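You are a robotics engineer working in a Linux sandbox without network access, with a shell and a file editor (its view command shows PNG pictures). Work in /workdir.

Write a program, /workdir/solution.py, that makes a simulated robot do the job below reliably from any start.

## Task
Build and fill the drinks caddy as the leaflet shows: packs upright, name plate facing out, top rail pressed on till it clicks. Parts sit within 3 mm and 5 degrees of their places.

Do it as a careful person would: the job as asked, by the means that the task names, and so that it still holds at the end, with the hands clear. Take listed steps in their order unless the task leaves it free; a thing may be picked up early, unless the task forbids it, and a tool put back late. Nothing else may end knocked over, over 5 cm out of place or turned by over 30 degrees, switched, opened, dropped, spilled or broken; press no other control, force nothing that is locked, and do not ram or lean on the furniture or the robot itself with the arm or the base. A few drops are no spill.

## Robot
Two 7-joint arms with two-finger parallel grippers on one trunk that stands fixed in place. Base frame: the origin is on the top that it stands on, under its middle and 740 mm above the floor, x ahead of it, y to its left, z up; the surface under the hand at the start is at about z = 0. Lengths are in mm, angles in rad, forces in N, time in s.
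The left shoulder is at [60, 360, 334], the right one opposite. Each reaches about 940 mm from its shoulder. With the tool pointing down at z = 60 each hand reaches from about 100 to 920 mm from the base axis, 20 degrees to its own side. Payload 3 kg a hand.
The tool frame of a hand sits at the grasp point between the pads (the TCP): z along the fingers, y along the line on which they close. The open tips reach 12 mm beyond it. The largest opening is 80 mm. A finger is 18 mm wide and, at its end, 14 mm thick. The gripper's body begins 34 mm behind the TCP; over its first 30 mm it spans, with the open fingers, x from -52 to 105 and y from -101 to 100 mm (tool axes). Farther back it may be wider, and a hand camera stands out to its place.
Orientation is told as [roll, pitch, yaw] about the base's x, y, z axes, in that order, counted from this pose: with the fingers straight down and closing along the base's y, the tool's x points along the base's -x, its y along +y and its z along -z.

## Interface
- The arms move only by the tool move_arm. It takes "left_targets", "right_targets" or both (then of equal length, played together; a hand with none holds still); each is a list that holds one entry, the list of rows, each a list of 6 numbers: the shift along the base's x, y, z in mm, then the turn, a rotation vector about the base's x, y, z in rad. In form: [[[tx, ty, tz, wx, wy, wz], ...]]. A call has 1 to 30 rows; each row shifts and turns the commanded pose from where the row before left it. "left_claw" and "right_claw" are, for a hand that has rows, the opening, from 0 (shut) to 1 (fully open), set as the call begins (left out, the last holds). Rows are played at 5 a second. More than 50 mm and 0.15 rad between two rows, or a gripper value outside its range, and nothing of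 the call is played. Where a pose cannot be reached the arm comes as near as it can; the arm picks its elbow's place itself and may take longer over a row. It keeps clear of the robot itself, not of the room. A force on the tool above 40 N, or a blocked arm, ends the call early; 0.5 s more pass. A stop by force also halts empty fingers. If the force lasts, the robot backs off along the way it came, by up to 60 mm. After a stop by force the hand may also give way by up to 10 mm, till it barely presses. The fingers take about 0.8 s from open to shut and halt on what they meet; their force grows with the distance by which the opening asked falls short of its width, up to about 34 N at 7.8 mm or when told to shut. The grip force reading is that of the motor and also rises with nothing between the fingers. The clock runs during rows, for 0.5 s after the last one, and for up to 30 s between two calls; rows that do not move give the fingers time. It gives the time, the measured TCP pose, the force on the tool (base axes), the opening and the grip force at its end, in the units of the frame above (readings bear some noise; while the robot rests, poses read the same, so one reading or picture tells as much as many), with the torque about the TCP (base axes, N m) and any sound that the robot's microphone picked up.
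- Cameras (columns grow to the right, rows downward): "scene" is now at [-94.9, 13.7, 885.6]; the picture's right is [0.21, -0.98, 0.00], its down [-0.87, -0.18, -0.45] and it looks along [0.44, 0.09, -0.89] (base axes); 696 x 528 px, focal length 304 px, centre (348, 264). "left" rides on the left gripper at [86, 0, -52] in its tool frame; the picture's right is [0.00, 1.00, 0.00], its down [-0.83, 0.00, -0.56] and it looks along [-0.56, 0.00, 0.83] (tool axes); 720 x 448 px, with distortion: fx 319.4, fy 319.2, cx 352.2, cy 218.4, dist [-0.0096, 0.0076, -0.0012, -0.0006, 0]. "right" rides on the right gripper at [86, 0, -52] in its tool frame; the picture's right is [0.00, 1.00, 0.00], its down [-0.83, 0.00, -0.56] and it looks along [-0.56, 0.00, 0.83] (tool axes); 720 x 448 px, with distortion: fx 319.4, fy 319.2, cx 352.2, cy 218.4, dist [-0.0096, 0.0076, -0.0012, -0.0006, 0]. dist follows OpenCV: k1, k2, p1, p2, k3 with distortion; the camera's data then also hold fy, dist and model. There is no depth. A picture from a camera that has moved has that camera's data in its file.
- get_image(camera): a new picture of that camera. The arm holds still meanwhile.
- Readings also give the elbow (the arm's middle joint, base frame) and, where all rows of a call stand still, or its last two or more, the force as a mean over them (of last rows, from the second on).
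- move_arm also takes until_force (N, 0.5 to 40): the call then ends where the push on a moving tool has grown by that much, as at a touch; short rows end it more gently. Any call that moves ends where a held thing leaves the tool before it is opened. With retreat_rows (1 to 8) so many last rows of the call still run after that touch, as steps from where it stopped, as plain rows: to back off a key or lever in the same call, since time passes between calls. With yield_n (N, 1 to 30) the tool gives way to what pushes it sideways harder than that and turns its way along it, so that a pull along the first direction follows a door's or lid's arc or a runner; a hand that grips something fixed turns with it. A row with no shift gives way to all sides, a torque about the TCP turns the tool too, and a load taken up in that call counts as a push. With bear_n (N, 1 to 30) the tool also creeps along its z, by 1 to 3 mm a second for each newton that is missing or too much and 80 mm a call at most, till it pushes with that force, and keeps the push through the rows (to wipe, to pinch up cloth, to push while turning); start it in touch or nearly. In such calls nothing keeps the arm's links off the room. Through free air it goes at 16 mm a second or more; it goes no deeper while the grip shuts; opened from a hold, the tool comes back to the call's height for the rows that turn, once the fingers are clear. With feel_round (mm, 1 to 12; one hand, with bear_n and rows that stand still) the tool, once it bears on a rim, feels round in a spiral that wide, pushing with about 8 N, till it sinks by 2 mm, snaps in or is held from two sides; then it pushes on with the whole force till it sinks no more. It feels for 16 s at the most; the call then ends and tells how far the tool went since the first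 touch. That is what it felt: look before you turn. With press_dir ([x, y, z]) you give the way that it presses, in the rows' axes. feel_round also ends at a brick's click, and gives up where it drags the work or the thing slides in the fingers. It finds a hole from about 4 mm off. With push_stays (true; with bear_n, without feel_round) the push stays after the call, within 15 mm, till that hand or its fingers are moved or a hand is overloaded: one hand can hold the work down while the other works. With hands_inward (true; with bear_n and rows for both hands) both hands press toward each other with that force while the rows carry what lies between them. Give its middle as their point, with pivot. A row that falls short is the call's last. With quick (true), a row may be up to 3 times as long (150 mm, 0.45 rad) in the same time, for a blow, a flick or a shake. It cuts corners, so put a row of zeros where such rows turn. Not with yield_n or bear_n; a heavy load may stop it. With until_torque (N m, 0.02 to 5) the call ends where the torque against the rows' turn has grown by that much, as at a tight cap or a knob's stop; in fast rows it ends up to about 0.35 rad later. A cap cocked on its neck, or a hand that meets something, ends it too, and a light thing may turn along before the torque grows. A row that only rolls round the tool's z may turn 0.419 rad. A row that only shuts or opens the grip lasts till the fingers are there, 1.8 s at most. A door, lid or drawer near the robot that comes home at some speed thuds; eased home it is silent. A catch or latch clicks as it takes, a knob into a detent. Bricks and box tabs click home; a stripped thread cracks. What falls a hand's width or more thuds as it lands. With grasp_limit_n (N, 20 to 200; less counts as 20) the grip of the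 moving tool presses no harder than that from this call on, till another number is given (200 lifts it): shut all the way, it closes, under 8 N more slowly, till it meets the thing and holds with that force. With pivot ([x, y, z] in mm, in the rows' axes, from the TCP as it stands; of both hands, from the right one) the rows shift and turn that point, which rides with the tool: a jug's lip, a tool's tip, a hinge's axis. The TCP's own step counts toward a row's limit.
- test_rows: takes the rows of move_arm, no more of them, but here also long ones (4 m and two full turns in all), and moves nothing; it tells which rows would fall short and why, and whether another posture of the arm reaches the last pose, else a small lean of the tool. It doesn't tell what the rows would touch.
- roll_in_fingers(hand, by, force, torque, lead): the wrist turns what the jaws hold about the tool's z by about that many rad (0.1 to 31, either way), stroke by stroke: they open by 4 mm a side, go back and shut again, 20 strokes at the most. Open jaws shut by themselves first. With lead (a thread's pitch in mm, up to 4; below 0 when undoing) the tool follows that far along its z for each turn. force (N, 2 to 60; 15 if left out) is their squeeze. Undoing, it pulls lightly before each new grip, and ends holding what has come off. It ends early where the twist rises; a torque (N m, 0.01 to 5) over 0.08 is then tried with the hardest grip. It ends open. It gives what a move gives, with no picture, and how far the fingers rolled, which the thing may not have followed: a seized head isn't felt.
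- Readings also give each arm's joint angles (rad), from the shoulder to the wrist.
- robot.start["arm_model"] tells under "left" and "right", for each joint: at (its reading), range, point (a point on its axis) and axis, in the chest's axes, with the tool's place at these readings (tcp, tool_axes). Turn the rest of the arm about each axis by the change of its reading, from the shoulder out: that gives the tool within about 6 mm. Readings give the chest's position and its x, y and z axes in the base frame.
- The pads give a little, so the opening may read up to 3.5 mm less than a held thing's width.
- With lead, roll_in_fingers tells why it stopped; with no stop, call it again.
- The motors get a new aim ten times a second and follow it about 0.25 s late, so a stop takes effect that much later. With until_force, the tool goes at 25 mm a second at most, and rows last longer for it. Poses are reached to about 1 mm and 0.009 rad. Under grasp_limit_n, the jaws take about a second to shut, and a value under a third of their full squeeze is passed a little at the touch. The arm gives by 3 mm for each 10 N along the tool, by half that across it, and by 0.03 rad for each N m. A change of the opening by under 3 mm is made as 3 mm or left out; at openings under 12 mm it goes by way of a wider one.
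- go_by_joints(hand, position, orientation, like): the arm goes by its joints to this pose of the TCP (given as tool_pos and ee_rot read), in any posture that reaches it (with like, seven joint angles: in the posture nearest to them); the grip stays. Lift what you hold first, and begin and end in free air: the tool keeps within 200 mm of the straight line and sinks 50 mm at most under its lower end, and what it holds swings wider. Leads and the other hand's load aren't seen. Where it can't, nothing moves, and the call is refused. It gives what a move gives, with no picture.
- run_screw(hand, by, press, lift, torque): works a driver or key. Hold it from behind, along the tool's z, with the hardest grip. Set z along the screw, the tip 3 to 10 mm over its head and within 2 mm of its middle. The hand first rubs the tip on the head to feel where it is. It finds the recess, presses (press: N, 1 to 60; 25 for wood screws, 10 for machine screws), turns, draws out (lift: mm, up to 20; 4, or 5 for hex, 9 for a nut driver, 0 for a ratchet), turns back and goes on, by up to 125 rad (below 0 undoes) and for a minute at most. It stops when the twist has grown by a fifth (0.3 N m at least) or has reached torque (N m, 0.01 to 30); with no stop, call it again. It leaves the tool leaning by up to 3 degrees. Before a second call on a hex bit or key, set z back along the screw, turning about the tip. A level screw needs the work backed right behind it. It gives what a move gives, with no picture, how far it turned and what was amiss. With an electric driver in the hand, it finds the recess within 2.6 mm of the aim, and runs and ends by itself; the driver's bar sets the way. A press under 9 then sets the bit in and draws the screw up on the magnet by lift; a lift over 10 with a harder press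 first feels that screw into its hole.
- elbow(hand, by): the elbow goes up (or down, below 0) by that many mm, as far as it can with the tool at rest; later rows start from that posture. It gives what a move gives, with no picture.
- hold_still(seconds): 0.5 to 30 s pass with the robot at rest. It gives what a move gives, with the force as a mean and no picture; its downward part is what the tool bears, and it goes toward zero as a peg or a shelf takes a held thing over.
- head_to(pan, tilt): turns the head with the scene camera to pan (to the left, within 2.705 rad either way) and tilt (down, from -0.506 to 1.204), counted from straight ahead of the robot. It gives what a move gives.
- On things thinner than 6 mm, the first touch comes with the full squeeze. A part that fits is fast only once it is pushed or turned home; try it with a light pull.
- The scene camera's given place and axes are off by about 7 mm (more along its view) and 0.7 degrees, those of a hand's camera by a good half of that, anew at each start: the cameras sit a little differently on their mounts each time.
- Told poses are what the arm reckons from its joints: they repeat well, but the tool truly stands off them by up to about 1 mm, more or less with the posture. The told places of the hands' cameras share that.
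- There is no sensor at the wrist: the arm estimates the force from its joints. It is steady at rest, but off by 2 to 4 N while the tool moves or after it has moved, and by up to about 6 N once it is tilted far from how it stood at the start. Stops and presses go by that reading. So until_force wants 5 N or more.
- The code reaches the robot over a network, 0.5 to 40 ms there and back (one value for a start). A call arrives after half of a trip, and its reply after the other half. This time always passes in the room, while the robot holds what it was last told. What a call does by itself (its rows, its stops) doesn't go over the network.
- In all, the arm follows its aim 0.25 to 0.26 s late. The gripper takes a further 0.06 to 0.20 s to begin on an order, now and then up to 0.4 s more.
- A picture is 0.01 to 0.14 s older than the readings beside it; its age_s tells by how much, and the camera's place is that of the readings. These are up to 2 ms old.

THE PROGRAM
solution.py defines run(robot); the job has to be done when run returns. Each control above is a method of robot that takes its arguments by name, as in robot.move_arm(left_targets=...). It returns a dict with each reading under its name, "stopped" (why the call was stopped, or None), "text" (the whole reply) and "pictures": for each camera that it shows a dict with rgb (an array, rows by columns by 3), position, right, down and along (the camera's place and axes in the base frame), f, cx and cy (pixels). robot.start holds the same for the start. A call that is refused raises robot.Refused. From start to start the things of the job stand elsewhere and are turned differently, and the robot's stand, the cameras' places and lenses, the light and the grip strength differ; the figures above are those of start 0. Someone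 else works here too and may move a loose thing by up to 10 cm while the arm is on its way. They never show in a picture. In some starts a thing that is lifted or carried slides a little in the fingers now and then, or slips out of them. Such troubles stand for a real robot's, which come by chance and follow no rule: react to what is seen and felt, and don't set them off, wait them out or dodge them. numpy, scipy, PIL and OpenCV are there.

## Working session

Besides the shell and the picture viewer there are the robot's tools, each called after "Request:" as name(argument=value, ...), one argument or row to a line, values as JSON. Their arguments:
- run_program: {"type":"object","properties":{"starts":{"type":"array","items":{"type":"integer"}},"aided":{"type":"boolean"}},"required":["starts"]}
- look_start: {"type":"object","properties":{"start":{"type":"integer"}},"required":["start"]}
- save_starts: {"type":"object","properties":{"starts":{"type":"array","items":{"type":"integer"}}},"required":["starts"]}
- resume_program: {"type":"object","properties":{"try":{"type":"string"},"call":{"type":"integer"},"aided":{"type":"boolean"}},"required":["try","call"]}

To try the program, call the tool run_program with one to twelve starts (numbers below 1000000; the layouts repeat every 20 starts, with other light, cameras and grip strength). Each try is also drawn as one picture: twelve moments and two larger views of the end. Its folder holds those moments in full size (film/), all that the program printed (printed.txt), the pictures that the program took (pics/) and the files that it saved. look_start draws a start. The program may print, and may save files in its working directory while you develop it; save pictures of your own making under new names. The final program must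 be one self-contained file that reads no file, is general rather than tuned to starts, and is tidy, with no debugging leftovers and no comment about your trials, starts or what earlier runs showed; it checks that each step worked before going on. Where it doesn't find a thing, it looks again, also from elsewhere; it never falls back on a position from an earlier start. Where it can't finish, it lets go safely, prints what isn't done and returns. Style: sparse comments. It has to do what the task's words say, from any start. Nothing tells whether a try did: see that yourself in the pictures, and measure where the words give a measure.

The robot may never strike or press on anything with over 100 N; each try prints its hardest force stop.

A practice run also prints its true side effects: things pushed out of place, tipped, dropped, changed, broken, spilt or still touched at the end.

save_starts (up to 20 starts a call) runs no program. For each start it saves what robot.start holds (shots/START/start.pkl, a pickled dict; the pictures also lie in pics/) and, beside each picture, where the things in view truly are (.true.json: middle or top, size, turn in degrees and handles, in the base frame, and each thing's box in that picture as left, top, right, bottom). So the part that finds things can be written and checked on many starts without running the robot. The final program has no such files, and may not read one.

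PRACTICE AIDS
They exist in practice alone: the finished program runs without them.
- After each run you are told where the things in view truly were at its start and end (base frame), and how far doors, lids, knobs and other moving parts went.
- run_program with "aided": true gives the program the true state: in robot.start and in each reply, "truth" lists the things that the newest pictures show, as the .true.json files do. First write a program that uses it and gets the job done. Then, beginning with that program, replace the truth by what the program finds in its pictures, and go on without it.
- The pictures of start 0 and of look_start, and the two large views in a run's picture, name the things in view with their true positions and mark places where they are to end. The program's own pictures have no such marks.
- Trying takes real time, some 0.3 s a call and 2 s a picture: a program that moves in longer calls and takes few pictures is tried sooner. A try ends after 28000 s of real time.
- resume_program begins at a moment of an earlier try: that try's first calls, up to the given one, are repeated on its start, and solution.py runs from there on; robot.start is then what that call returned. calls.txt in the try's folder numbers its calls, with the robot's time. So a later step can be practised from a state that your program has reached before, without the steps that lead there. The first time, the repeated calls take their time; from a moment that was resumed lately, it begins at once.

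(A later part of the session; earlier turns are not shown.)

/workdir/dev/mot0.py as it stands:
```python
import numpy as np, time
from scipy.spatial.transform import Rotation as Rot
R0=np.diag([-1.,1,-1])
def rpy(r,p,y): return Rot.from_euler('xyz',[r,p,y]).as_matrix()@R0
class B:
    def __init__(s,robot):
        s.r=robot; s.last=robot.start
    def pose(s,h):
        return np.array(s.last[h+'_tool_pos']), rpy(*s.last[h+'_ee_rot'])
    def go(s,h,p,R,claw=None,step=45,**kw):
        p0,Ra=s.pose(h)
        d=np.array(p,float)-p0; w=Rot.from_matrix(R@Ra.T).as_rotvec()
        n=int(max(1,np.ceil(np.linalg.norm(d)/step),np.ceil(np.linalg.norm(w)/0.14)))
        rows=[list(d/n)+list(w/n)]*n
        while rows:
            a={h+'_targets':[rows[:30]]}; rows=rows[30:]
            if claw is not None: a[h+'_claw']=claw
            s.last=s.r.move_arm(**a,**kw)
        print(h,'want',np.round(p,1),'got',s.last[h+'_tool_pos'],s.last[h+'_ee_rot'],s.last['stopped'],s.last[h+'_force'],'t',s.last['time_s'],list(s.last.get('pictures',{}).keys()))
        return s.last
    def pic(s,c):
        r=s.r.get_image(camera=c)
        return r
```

View /workdir/runs/003_start0/film.png

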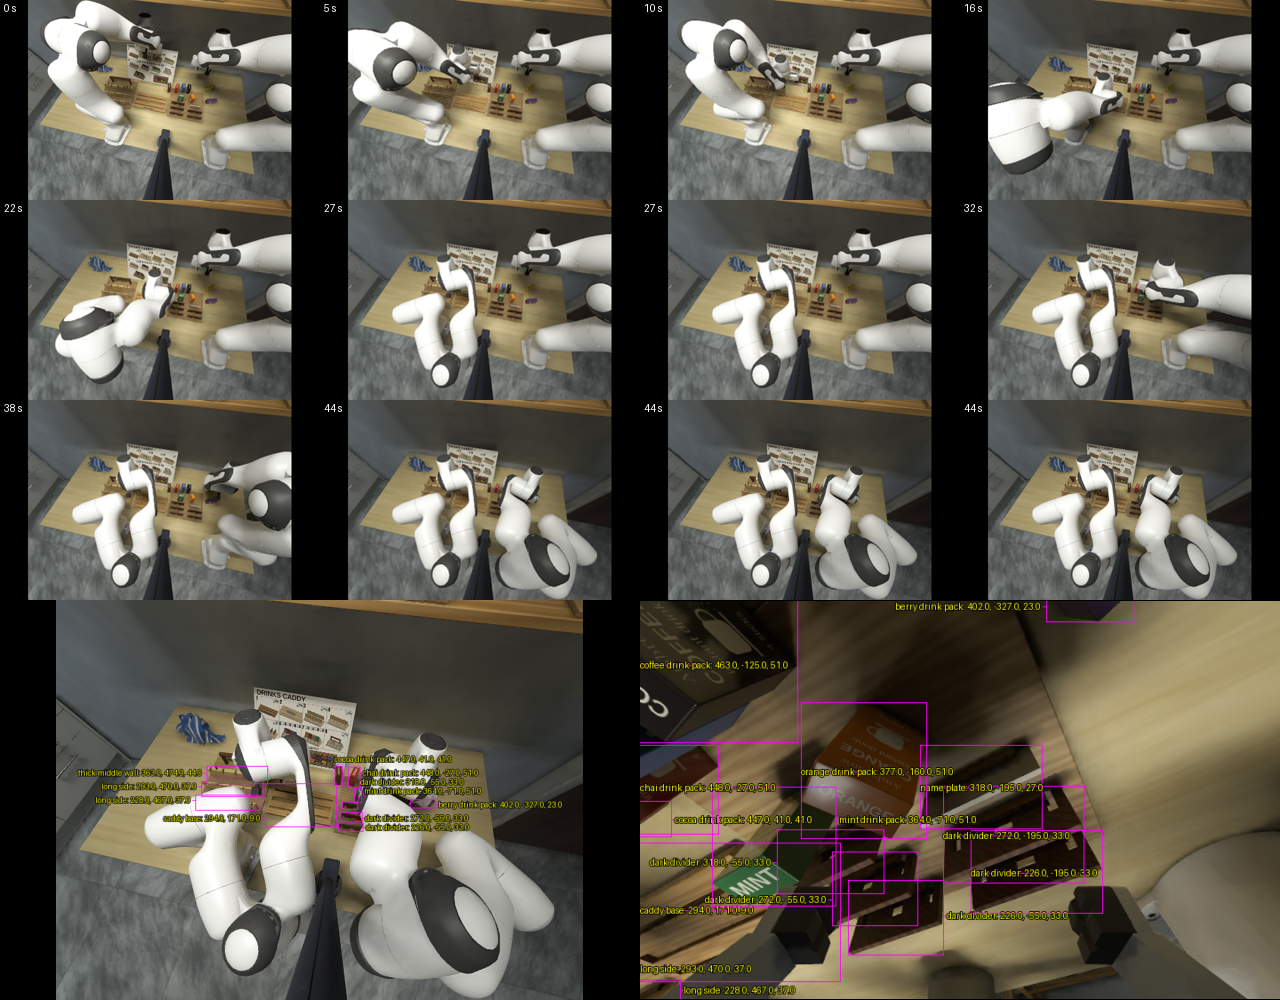

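```bash
cd /workdir; cat > dev/mont.py <<'EOF'
import sys
from PIL import Image, ImageDraw
import numpy as np
def mont(files,out,cols=2,rot=True,scale=1.0,gamma=1.0):
    ims=[]
    for f in files:
        im=Image.open(f).convert('RGB')
        if rot and 'scene' not in f and 'film' not in f: im=im.rotate(180)
        if gamma!=1: im=Image.fromarray((255*(np.array(im)/255.)**gamma).astype(np.uint8))
        if scale!=1: im=im.resize((int(im.width*scale),int(im.height*scale)),Image.LANCZOS)
        ImageDraw.Draw(im).text((3,3),f.split('/')[-1],fill=(255,255,0))
        ims.append(im)
    w=max(i.width for i in ims); h=max(i.height for i in ims)
    M=Image.new('RGB',(w*cols,h*((len(ims)+cols-1)//cols)))
    for i,im in enumerate(ims): M.paste(im,((i%cols)*w,(i//cols)*h))
    M.save(out)
if __name__=='__main__':
    import argparse,glob
    a=argparse.ArgumentParser(); a.add_argument('dir'); a.add_argument('ids',nargs='*'); a.add_argument('-c',type=int,default=2); a.add_argument('-s',type=float,default=1); a.add_argument('-g',type=float,default=1); a.add_argument('-o',default='v/m.png'); a.add_argument('-n',action='store_true')
    a=a.parse_args()
    fs=[]
    for i in a.ids: fs+=sorted(glob.glob(f'{a.dir}/pics/{int(i):03d}_*.png'))
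    mont(fs,a.o,a.c,not a.n,a.s,a.g)
EOF
python3 dev/mont.py runs/003_start0 4 6 9 11 -o v/a.png -s 1.3; python3 dev/mont.py runs/003_start0 15 17 20 22 -o v/b.png -s 1.3; cat runs/003_start0/pics/004_left.json; sed -n 40,70p runs/003_start0/calls.txt
```

```text
{"position": [320.6, 199.2, 274.5], "right": [-0.0012, 1.0, 0.0062], "down": [0.5453, -0.0045, 0.8382], "along": [0.8383, 0.0044, -0.5453], "f": 319.4, "cx": 352.2, "cy": 218.4, "fy": 319.2, "dist": [-0.0096, 0.0076, -0.0012, -0.0006, 0], "model": "radial", "age_s": 0.072}40 28.7 s get_image
41 29.4 s move_arm
42 29.4 s get_image
43 30.2 s move_arm
44 30.2 s get_image
45 30.9 s move_arm
46 30.9 s get_image
47 32.4 s move_arm
48 32.4 s get_image
49 34.0 s move_arm
50 34.1 s get_image
51 35.2 s move_arm
52 35.2 s get_image
53 36.7 s move_arm
54 36.7 s get_image
55 38.5 s move_arm
56 38.5 s get_image
57 41.4 s move_arm
58 41.4 s get_image
59 43.5 s move_arm
60 43.5 s get_image
61 43.6 s get_image
```

View /workdir/v/a.png

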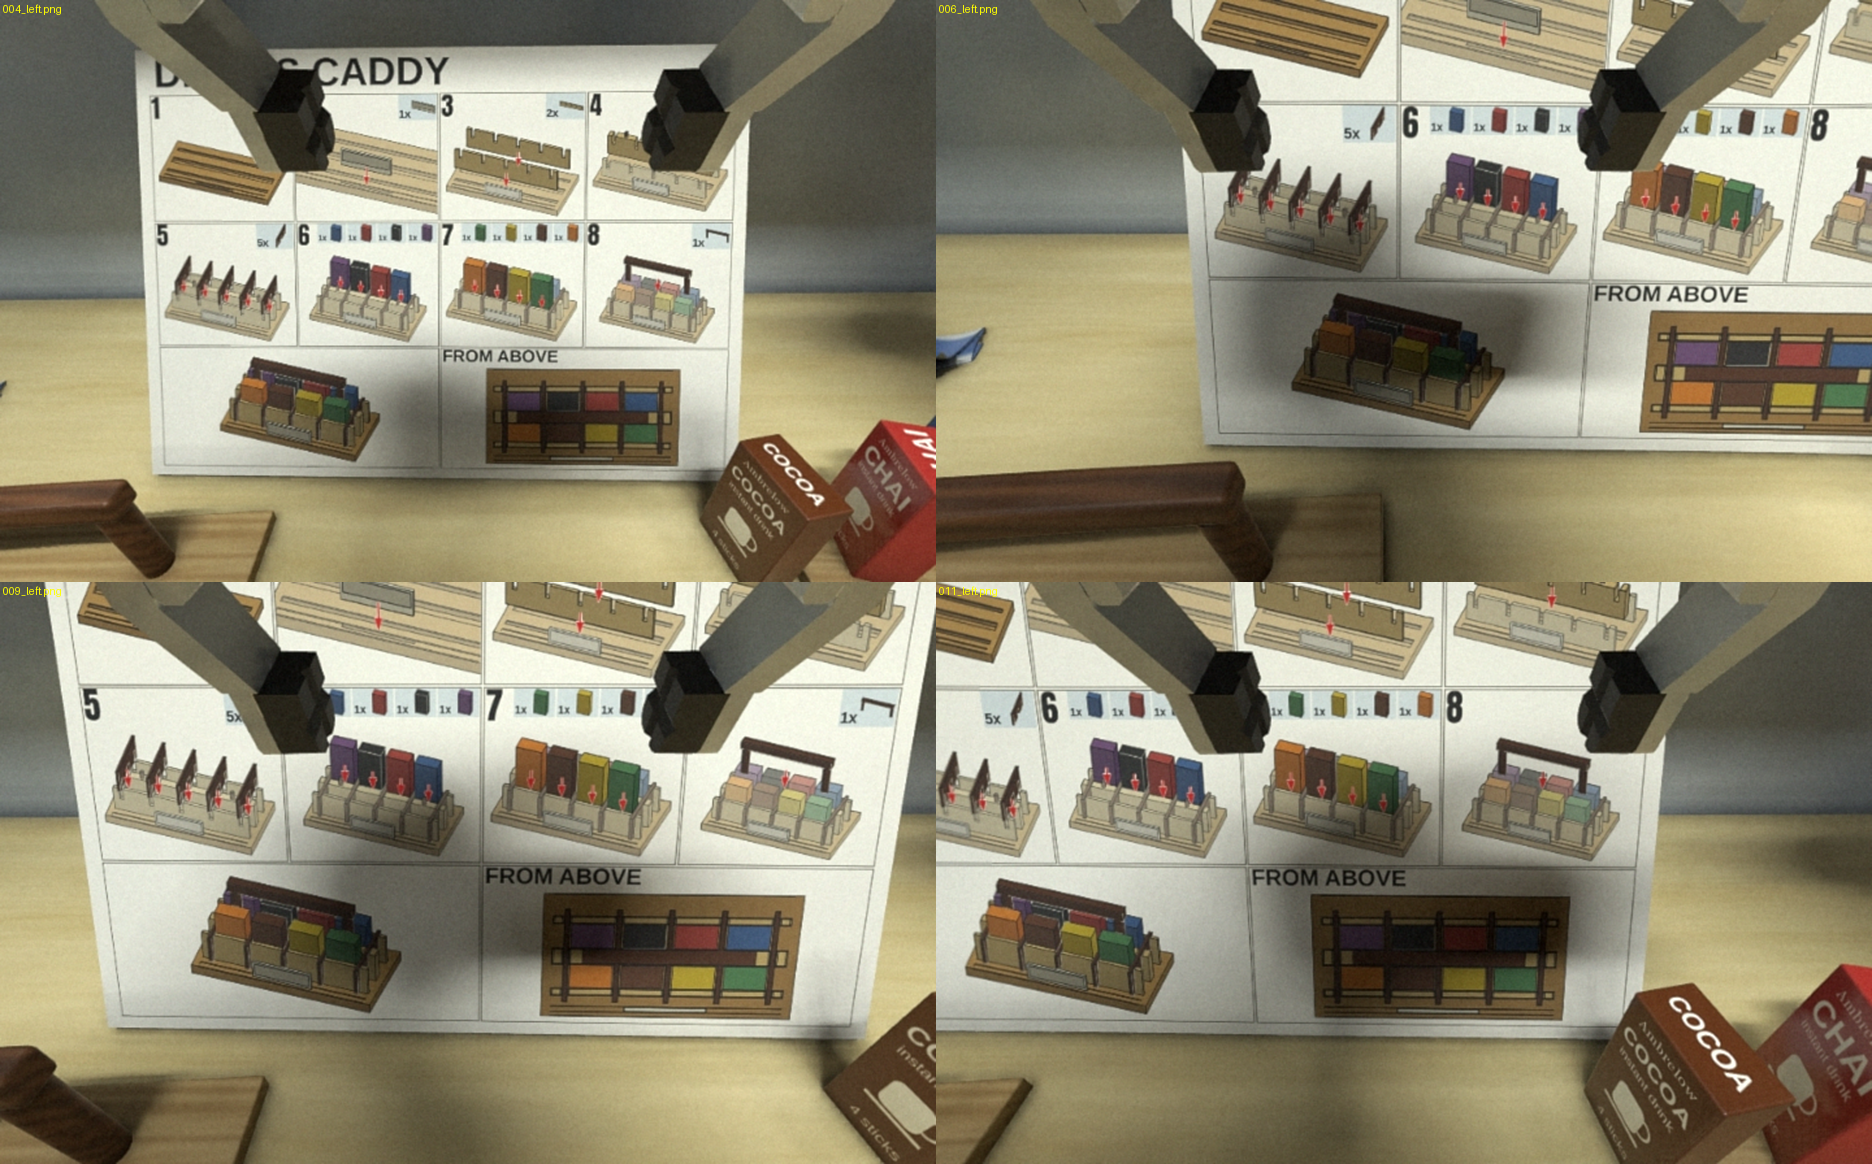

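View /workdir/v/b.png

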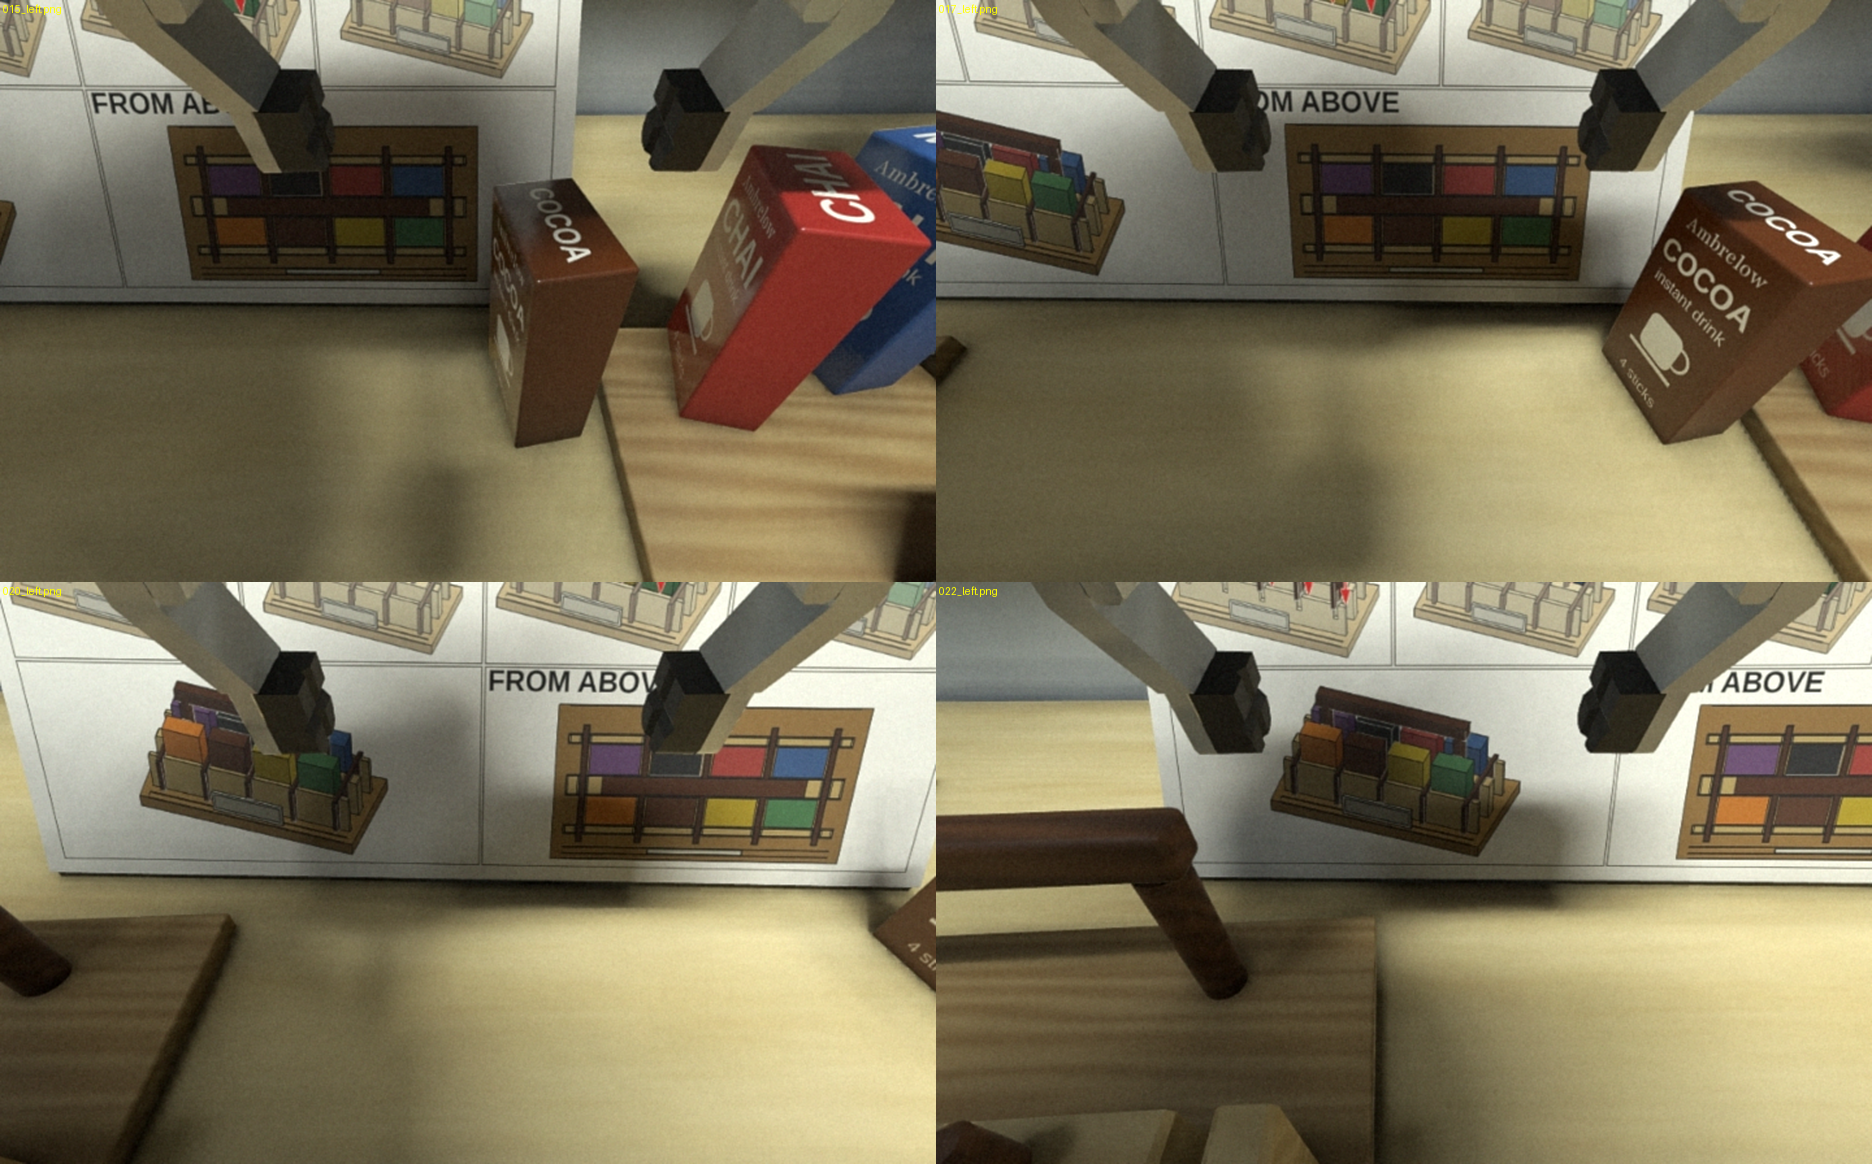

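```bash
cd /workdir; python3 dev/mont.py runs/003_start0 25 28 30 35 -o v/a.png -s 1.3; python3 dev/mont.py runs/003_start0 54 56 58 60 -o v/b.png -s 1.3 -g 0.7;  python3 dev/mont.py runs/003_start0 32 37 41 63 -o v/c.png -s 1.3 -g 0.8
```

```text
(no output)
```

View /workdir/v/a.png

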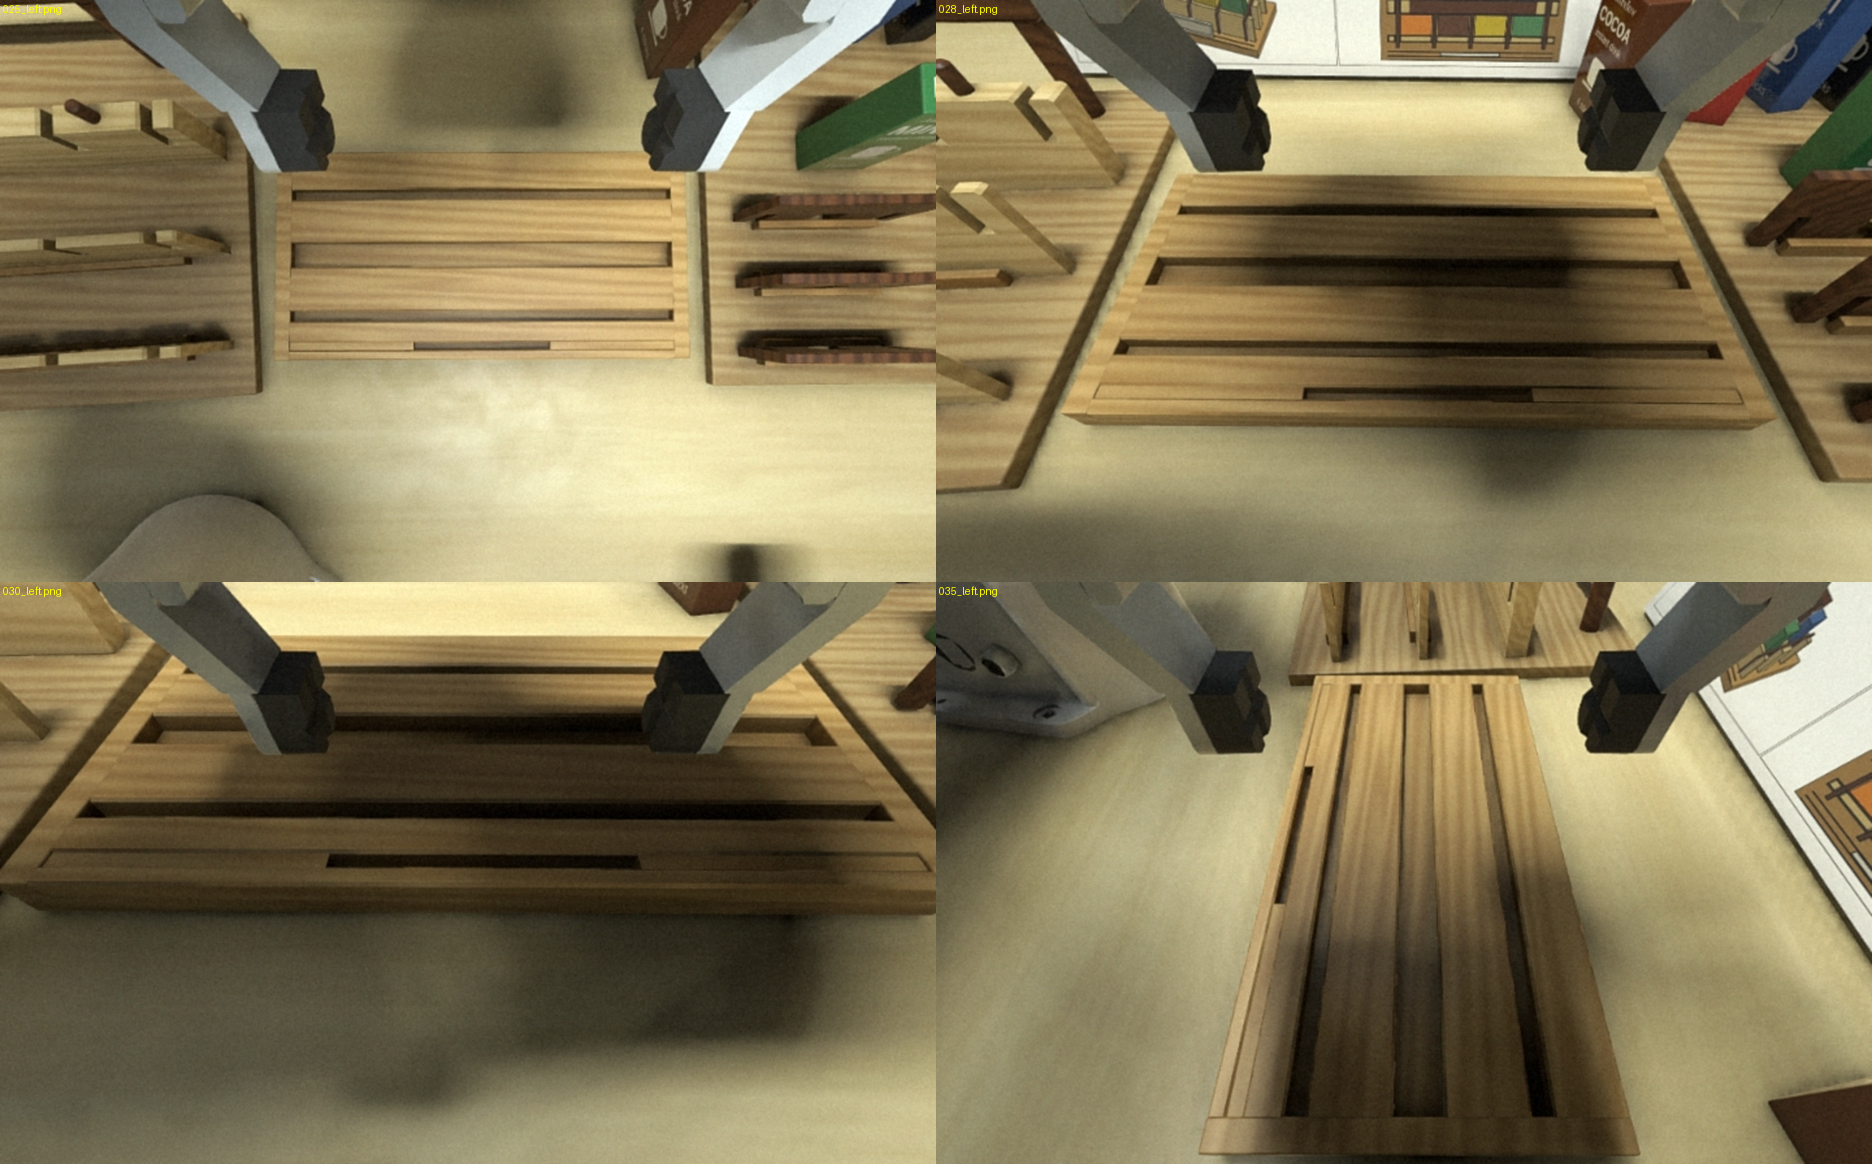

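View /workdir/v/b.png

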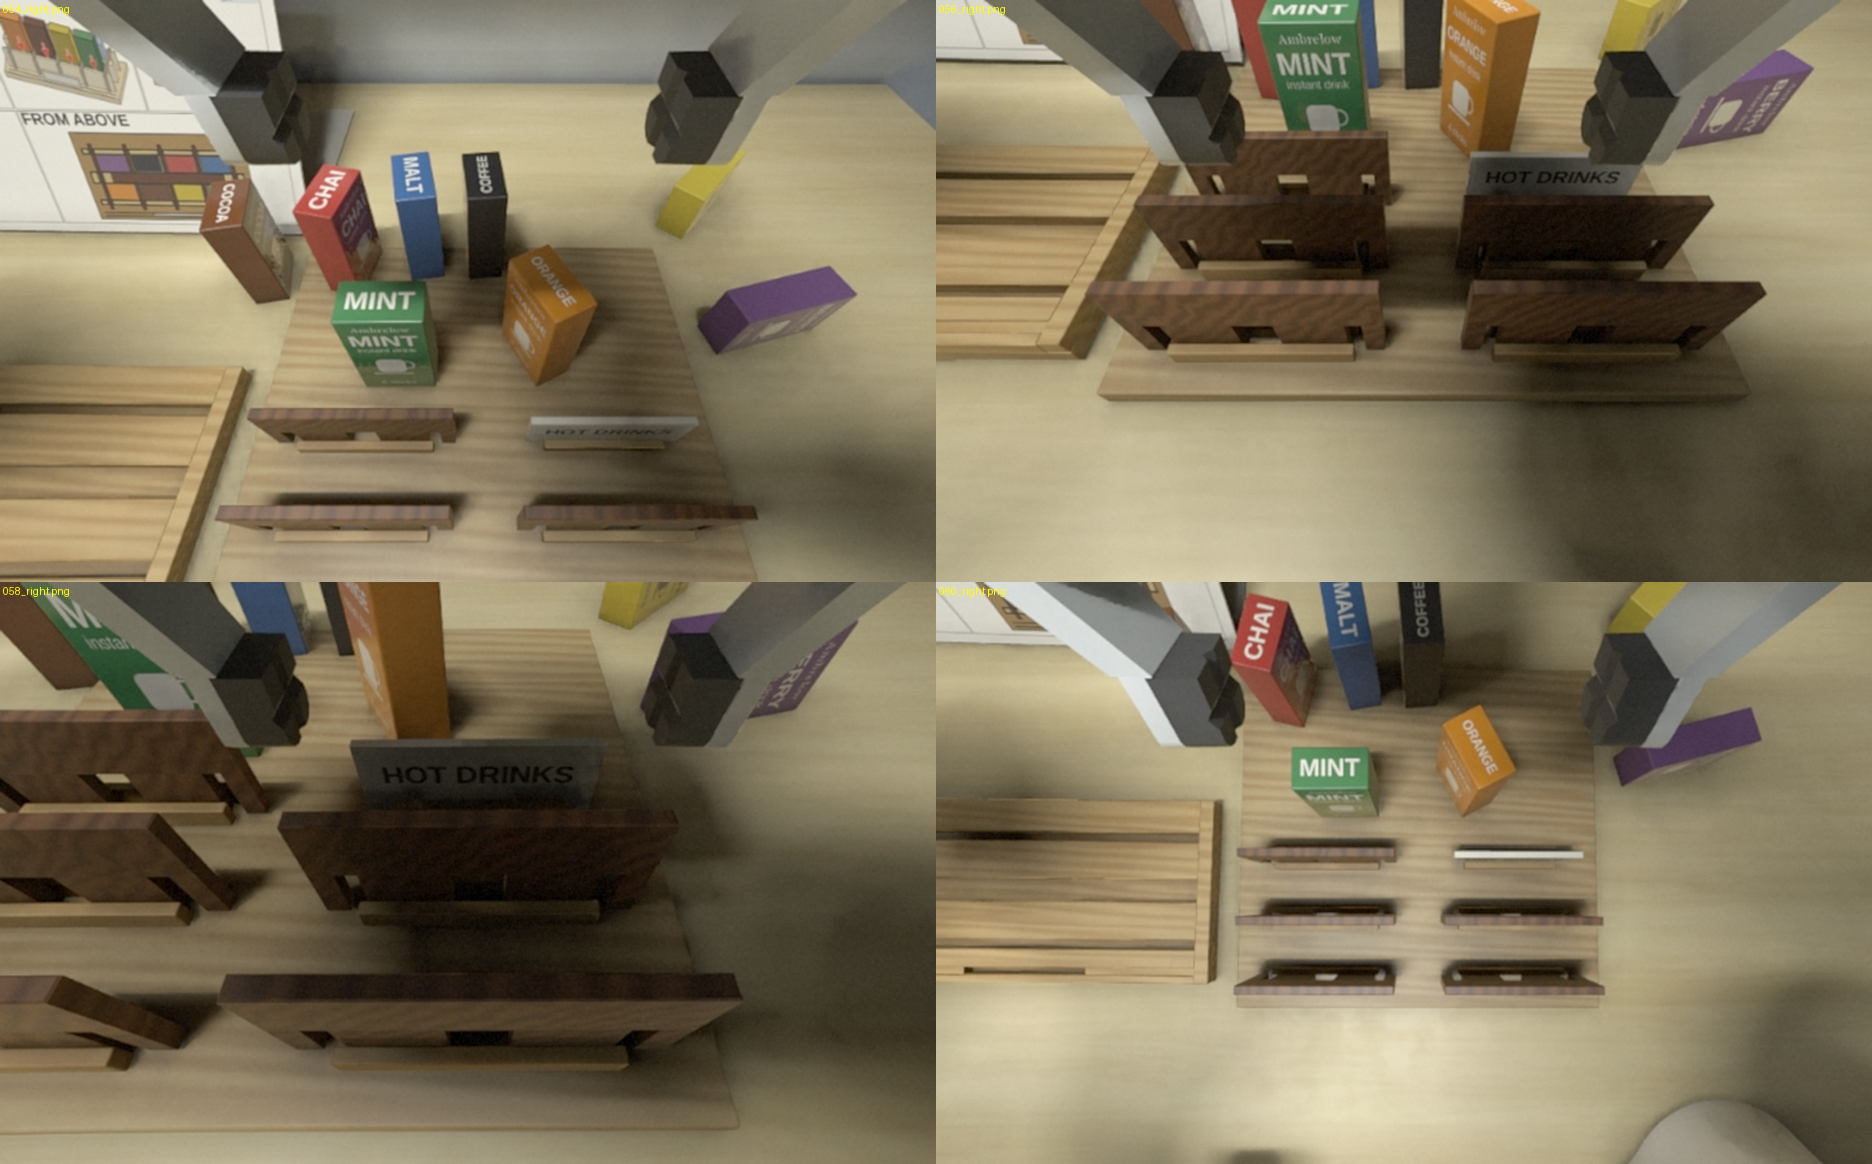

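View /workdir/v/c.png

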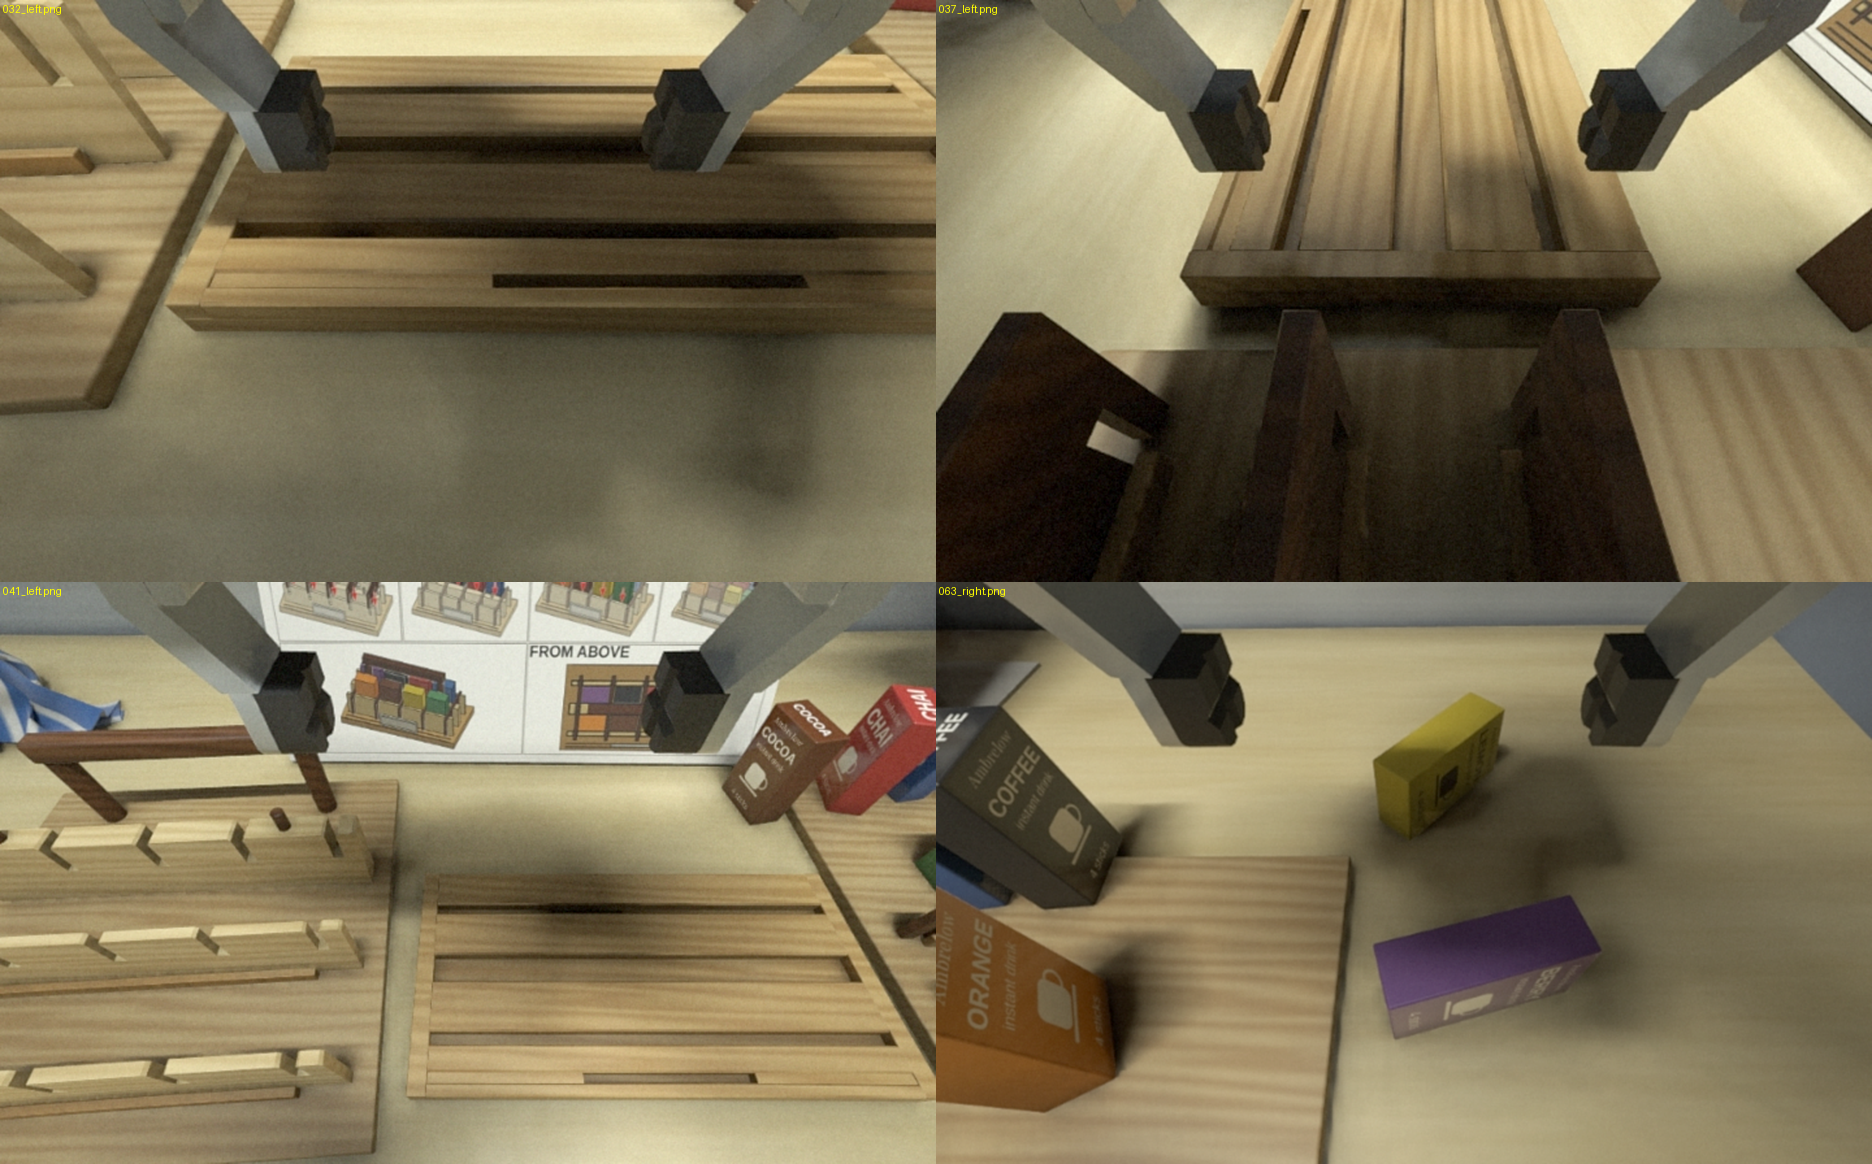

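```bash
cd /workdir; cat > dev/kin0.py <<'EOF'
def skew(w): return np.array([[0,-w[2],w[1]],[w[2],0,-w[0]],[-w[1],w[0],0]])
class Kin:
    def __init__(s,m,chest=np.array([0,0,334.])):
        s.q0=np.array(m['at']); s.rng=np.array(m['range']); s.P=np.array(m['point'])+chest
        s.A=np.array(m['axis']); s.A/=np.linalg.norm(s.A,axis=1)[:,None]
        s.tcp=np.array(m['tcp'])+chest; s.R=np.array(m['tool_axes']).T
        s.K=np.array([skew(a) for a in s.A]); s.K2=s.K@s.K
    def fk(s,q):
        d=np.asarray(q)-s.q0
        E=np.eye(3)+np.sin(d)[:,None,None]*s.K+(1-np.cos(d))[:,None,None]*s.K2
        R=np.eye(3); t=np.zeros(3); P=np.empty((7,3)); A=np.empty((7,3))
        for i in range(7):
            P[i]=R@s.P[i]+t; A[i]=R@s.A[i]
            R=R@E[i]; t=P[i]-R@s.P[i]
        return R@s.tcp+t,R@s.R,P,A
    def ik(s,p,R,q,pref=None,it=100):
        q=np.array(q,float)
        for k in range(it):
            pc,Rc,P,A=s.fk(q)
            e=np.r_[(p-pc)/300,Rot.from_matrix(R@Rc.T).as_rotvec()]
            J=np.vstack([np.cross(A,pc-P).T/300,A.T])
            free=np.ones(7)
            for _ in range(3):
                Jf=J*free
                Ji=Jf.T@np.linalg.inv(Jf@Jf.T+1e-4*np.eye(6))
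                dq=Ji@e
                if pref is not None: dq+=0.3*free*((np.eye(7)-Ji@Jf)@(pref-q))
                dq*=min(1,0.3/np.abs(dq).max())
                bad=((q+dq<s.rng[:,0]+.03)&(dq<0)|(q+dq>s.rng[:,1]-.03)&(dq>0))
                if not bad.any(): break
                free[bad]=0
            q=np.clip(q+dq,s.rng[:,0]+.03,s.rng[:,1]-.03)
            if np.abs(dq).max()<1e-4: break
        pc,Rc,P,A=s.fk(q)
        return q,np.linalg.norm(p-pc)+300*Rot.from_matrix(R@Rc.T).magnitude()
EOF
cat dev/mot0.py dev/kin0.py > /tmp/k.py; cat >> /tmp/k.py <<'EOF'
import pickle
d=pickle.load(open('shots/0/start.pkl','rb'))
K=Kin(d['arm_model']['left'])
np.set_printoptions(precision=2,suppress=True,linewidth=150)
print(K.fk([0.211, -0.48, 0.12, 2.557, 0.063, 1.059, 0.29])[0])
for p in ([228,467,60],[228,520,60],[228,550,60],[293,470,60],[228,383,60],[242,185,60],[242,185,160]):
  for q3 in (0,1,-1,2,-2):
    q,e=K.ik(np.array(p,float),rpy(0,0,1.57),[-.5-q3,-.3,q3,2.8,0,.6,-1])
    print(p,q3,q,round(e,1),K.fk(q)[2][3],K.fk(q)[2][4])
EOF
python3 /tmp/k.py
```

```text
[430.14 229.44 330.41]
[228, 467, 60] 0 [-1.42  0.22  1.22  2.99  1.9  -0.22 -0.55] 0.0 [150.72 443.43 636.43] [273.78 391.85 267.03]
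[228, 467, 60] 1 [-1.43  0.22  1.23  3.    1.89 -0.22 -0.53] 0.0 [150.06 444.39 636.36] [272.63 391.16 267.03]
[228, 467, 60] -1 [-1.48  0.19  0.42  2.98 -1.55  0.06  2.03] 51.7 [105.17 490.79 629.81] [167.71 542.43 245.52]
[228, 467, 60] 2 [-2.77 -0.16  2.67  2.99  2.02  0.04 -0.54] 26.2 [188.11 349.54 634.23] [270.72 384.42 251.84]
[228, 467, 60] -2 [ 1.8  -0.2  -2.01  2.97  2.   -0.2  -0.66] 0.0 [154.82 438.69 636.45] [281.56 397.19 267.03]
[228, 520, 60] 0 [-2.82 -0.19  2.49  2.97  1.68  0.1  -0.43] 23.9 [194.59 367.98 631.46] [263.87 437.93 251.24]
[228, 520, 60] 1 [-1.97 -0.47  1.72  3.01  1.67  0.44 -0.31] 59.5 [194.44 249.67 610.42] [259.   438.91 272.36]
[228, 520, 60] -1 [ 0.66 -0.16 -1.84  3.   -1.57  0.14  1.94] 54.4 [ 51.19 467.51 642.26] [149.35 555.67 272.33]
[228, 520, 60] 2 [-2.77 -0.12  2.42  3.    1.54  0.06 -0.31] 28.0 [172.65 374.92 640.18] [257.17 437.71 261.79]
[228, 520, 60] -2 [ 1.46 -0.38 -1.94  2.89  1.86 -0.37 -0.82] 0.0 [120.7  512.17 616.52] [292.05 459.68 267.03]
[228, 550, 60] 0 [-2.15 -0.49  1.78  2.99  1.49  0.48 -0.26] 0.0 [216.73 268.42 605.48] [250.24 464.84 267.03]
[228, 550, 60] 1 [-2.2  -0.4   1.8   3.    1.44  0.39 -0.24] 0.0 [206.37 294.38 618.47] [248.89 464.5  267.03]
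[228, 550, 60] -1 [ 0.44 -0.52 -1.78  2.99 -1.51  0.51  1.71] 0.0 [-60.05 506.69 599.95] [140.85 562.07 267.03]
[228, 550, 60] 2 [-2.21 -0.37  1.81  3.    1.42  0.36 -0.23] 0.0 [202.53 303.24 622.3 ] [248.21 464.34 267.03]
[228, 550, 60] -2 [ 2.34 -0.16 -2.83  2.96  1.53 -0.06 -0.46] 24.4 [166.62 434.02 633.69] [259.82 463.69 253.3 ]
[293, 470, 60] 0 [-1.8  -0.41  1.8   2.98  1.44  0.41  0.16] 0.0 [171.08 237.33 615.54] [278.42 383.19 267.03]
[293, 470, 60] 1 [-1.89 -0.28  1.85  3.    1.34  0.27  0.21] 0.0 [169.57 281.6  631.49] [274.14 384.02 267.03]
[293, 470, 60] -1 [-1.95 -0.22  1.89  3.01  1.28  0.22  0.25] 0.0 [167.78 300.43 636.47] [271.02 384.76 267.03]
[293, 470, 60] 2 [-1.82 -0.38  1.81  2.99  1.42  0.37  0.17] 0.0 [171.02 248.6  620.22] [277.62 383.33 267.03]
[293, 470, 60] -2 [ 1.27  0.3  -1.3   2.99  1.36  0.29  0.2 ] 0.0 [170.05 274.54 629.37] [275.07 383.82 267.03]
[228, 383, 60] 0 [-0.69  0.11  0.93  3.    2.25 -0.11 -0.44] 0.0 [166.8  362.03 642.61] [265.6  303.43 267.03]
[228, 383, 60] 1 [-0.7   0.11  0.94  3.01  2.24 -0.11 -0.43] 0.0 [166.37 361.82 642.76] [264.41 302.88 267.03]
[228, 383, 60] -1 [ 1.53 -0.32 -2.29  3.   -1.25  0.25  2.01] 117.0 [116.45 514.47 616.16] [220.89 486.49 238.57]
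[228, 383, 60] 2 [-0.64  0.11  0.86  2.99  2.31 -0.12 -0.53] 0.0 [169.07 363.14 641.81] [272.21 306.91 267.03]
[228, 383, 60] -2 [ 2.5  -0.11 -2.27  2.99  2.31 -0.12 -0.52] 0.0 [168.84 363.01 641.9 ] [271.48 306.49 267.03]
[242, 185, 60] 0 [-0.42 -0.84  1.77  2.99  1.63  0.82  1.35] 0.0 [-131.69  186.52  533.54] [156.08 165.96 267.03]
[242, 185, 60] 1 [-0.47 -0.67  1.77  2.99  1.57  0.65  1.35] 0.0 [-88.82 194.   572.65] [156.21 165.39 267.03]
[242, 185, 60] -1 [ 2.5   0.29 -1.31  3.01  1.37  0.29  1.4 ] 0.0 [ 18.55 229.46 630.48] [155.22 170.4  267.03]
[242, 185, 60] 2 [-0.56 -0.42  1.79  3.    1.46  0.42  1.36] 0.0 [-20.51 213.98 614.81] [155.85 167.01 267.03]
[242, 185, 60] -2 [ 2.51  0.3  -1.32  3.01  1.38  0.3   1.4 ] 0.0 [ 15.44 228.11 629.42] [155.28 170.02 267.03]
[242, 185, 160] 0 [-0.26 -1.62  1.42  3.    1.41  1.66  1.45] 15.5 [-224.76  200.16  330.15] [164.43 165.14 369.71]
[242, 185, 160] 1 [-0.27 -1.64  1.42  2.99  1.42  1.68  1.44] 18.7 [-222.06  195.75  323.18] [166.46 162.74 370.32]
[242, 185, 160] -1 [-0.26 -1.65  1.43  3.01  1.42  1.69  1.45] 13.5 [-224.86  200.96  319.35] [163.14 166.2  369.43]
[242, 185, 160] 2 [-0.25 -1.53  1.4   3.    1.37  1.57  1.46] 17.9 [-224.9   202.73  361.43] [165.92 164.67 369.87]
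[242, 185, 160] -2 [ 2.17 -0.19 -1.28  2.67  2.78 -0.55 -0.37] 8.2 [145.91 345.15 648.73] [270.87 105.31 363.91]
```

```bash
cd /workdir; cat > dev/mot1.py <<'EOF'
def yt(yaw,tilt=0,roll=0):
    # tilt>0: camera looks more straight down
    return Rot.from_euler('xyz',[roll,tilt,yaw]).as_matrix()@R0
class B2(B):
    def __init__(s,robot):
        B.__init__(s,robot); s.y={'left':(0,0,0),'right':(0,0,0)}
    def mv(s,h,p,yaw,tilt=0,roll=0,claw=None,**kw):
        p0,Ra=s.pose(h); a=np.array(s.y[h],float); b=np.array([yaw,tilt,roll],float); p=np.array(p,float)
        n=int(max(1,np.ceil(np.linalg.norm(p-p0)/45),np.ceil(np.abs(b-a).sum()/0.13)))
        rows=[]; Rp=Ra
        for i in range(1,n+1):
            Rn=yt(*(a+(b-a)*i/n)); rows.append(list((p-p0)/n)+list(Rot.from_matrix(Rn@Rp.T).as_rotvec())); Rp=Rn
        while rows:
            k={h+'_targets':[rows[:30]]}; rows=rows[30:]
            if claw is not None: k[h+'_claw']=claw
            s.last=s.r.move_arm(**k,**kw)
        s.y[h]=tuple(b)
        pp,RR=s.pose(h)
        print(h,p,b,'err',np.round(pp-p,1),np.round(Rot.from_matrix(RR@yt(*b).T).as_rotvec(),3),s.last['stopped'],s.last[h+'_force'],s.last[h+'_joint angles'],'t',s.last['time_s'])
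        extra=[l for l in s.last['text'].split('\n') if not l.startswith(('left_','right_','chest','head','time_s','left joints','right joints'))]
        if extra: print('    ',extra)
        return s.last
EOF
cat dev/mot0.py dev/kin0.py dev/mot1.py > solution.py; cat >> solution.py <<'EOF'
def run(robot):
    b=B2(robot); pi=np.pi
    b.mv('left',[450,300,300],0)
    # left tray
    b.mv('left',[400,480,260],0,0.55); b.pic('left')
    b.mv('left',[400,480,200],0,0); b.pic('left')
    b.mv('left',[430,480,150],0,0); b.pic('left')
    b.mv('left',[400,480,200],-pi/2,0); b.pic('left')
    b.mv('left',[400,520,150],-pi/2,0); b.pic('left')
    b.mv('left',[380,480,220],-pi,0); b.pic('left')
    b.mv('left',[380,480,150],-pi,0); b.pic('left')
    b.mv('left',[440,480,130],-pi,-0.4); b.pic('left')
    b.mv('left',[400,480,200],-pi,0.3); b.pic('left')
    b.mv('left',[400,480,200],0,0)
    b.mv('left',[400,420,200],pi/2,0); b.pic('left')
    b.mv('left',[400,400,150],pi/2,0); b.pic('left')
    b.mv('left',[420,420,250],0,0)
    # fine positioning
    for i in range(5): b.mv('left',[420,420,250],0,0)
    for d in (0.3,0.6,0.9,1.2,0.9,0.6): b.mv('left',[420,420+d,250],0,0)
    for d in (0.003,0.006,0.009,0.006,0.003): b.mv('left',[420,420,250],d,0)
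    b.mv('left',[480,420,250],0,0)
    # base with the right hand
    b.mv('right',[350,-50,250],0,0)
    for yaw in (-0.8,0,0.8,1.57,2.4,3.14,4.0):
        b.mv('right',[294,150,150],yaw,0); b.pic('right')
    b.mv('right',[294,150,100],3.14,0); b.pic('right')
    b.mv('right',[294,171,200],3.14,0.5); b.pic('right')
    b.mv('right',[294,100,100],1.57,0); b.pic('right')
    b.mv('right',[294,100,160],1.57,0.5); b.pic('right')
    b.mv('right',[330,-120,220],3.14,0); b.pic('right')
    b.mv('right',[330,-195,150],3.14,-0.3); b.pic('right')
    b.mv('right',[350,-50,260],1.57,0)
    # look at the left gripper
    b.mv('right',[380,-50,260],1.57,-0.9)
    b.mv('left',[380,230,330],0,0); b.pic('right')
    b.mv('left',[380,230,330],pi/2,0); b.pic('right')
    b.mv('left',[380,230,330],-pi/2,0); b.pic('right')
    b.mv('left',[380,230,330],-pi/2,0,claw=0); b.mv('left',[380,230,330],-pi/2,0,claw=0); b.pic('right'); b.pic('left')
    b.mv('left',[380,230,330],-pi,0); b.pic('right')
    r=robot.head_to(pan=0.2,tilt=0.5); print(r['text'],r.keys()); b.pic('scene')
    r=robot.test_rows(left_targets=[[[-150,230,-270,0,0,0]]]); print(r)
    r=robot.test_rows(right_targets=[[[0,230,0,0,0,0]]]); print(r)
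EOF
```

```text
(no output)
```

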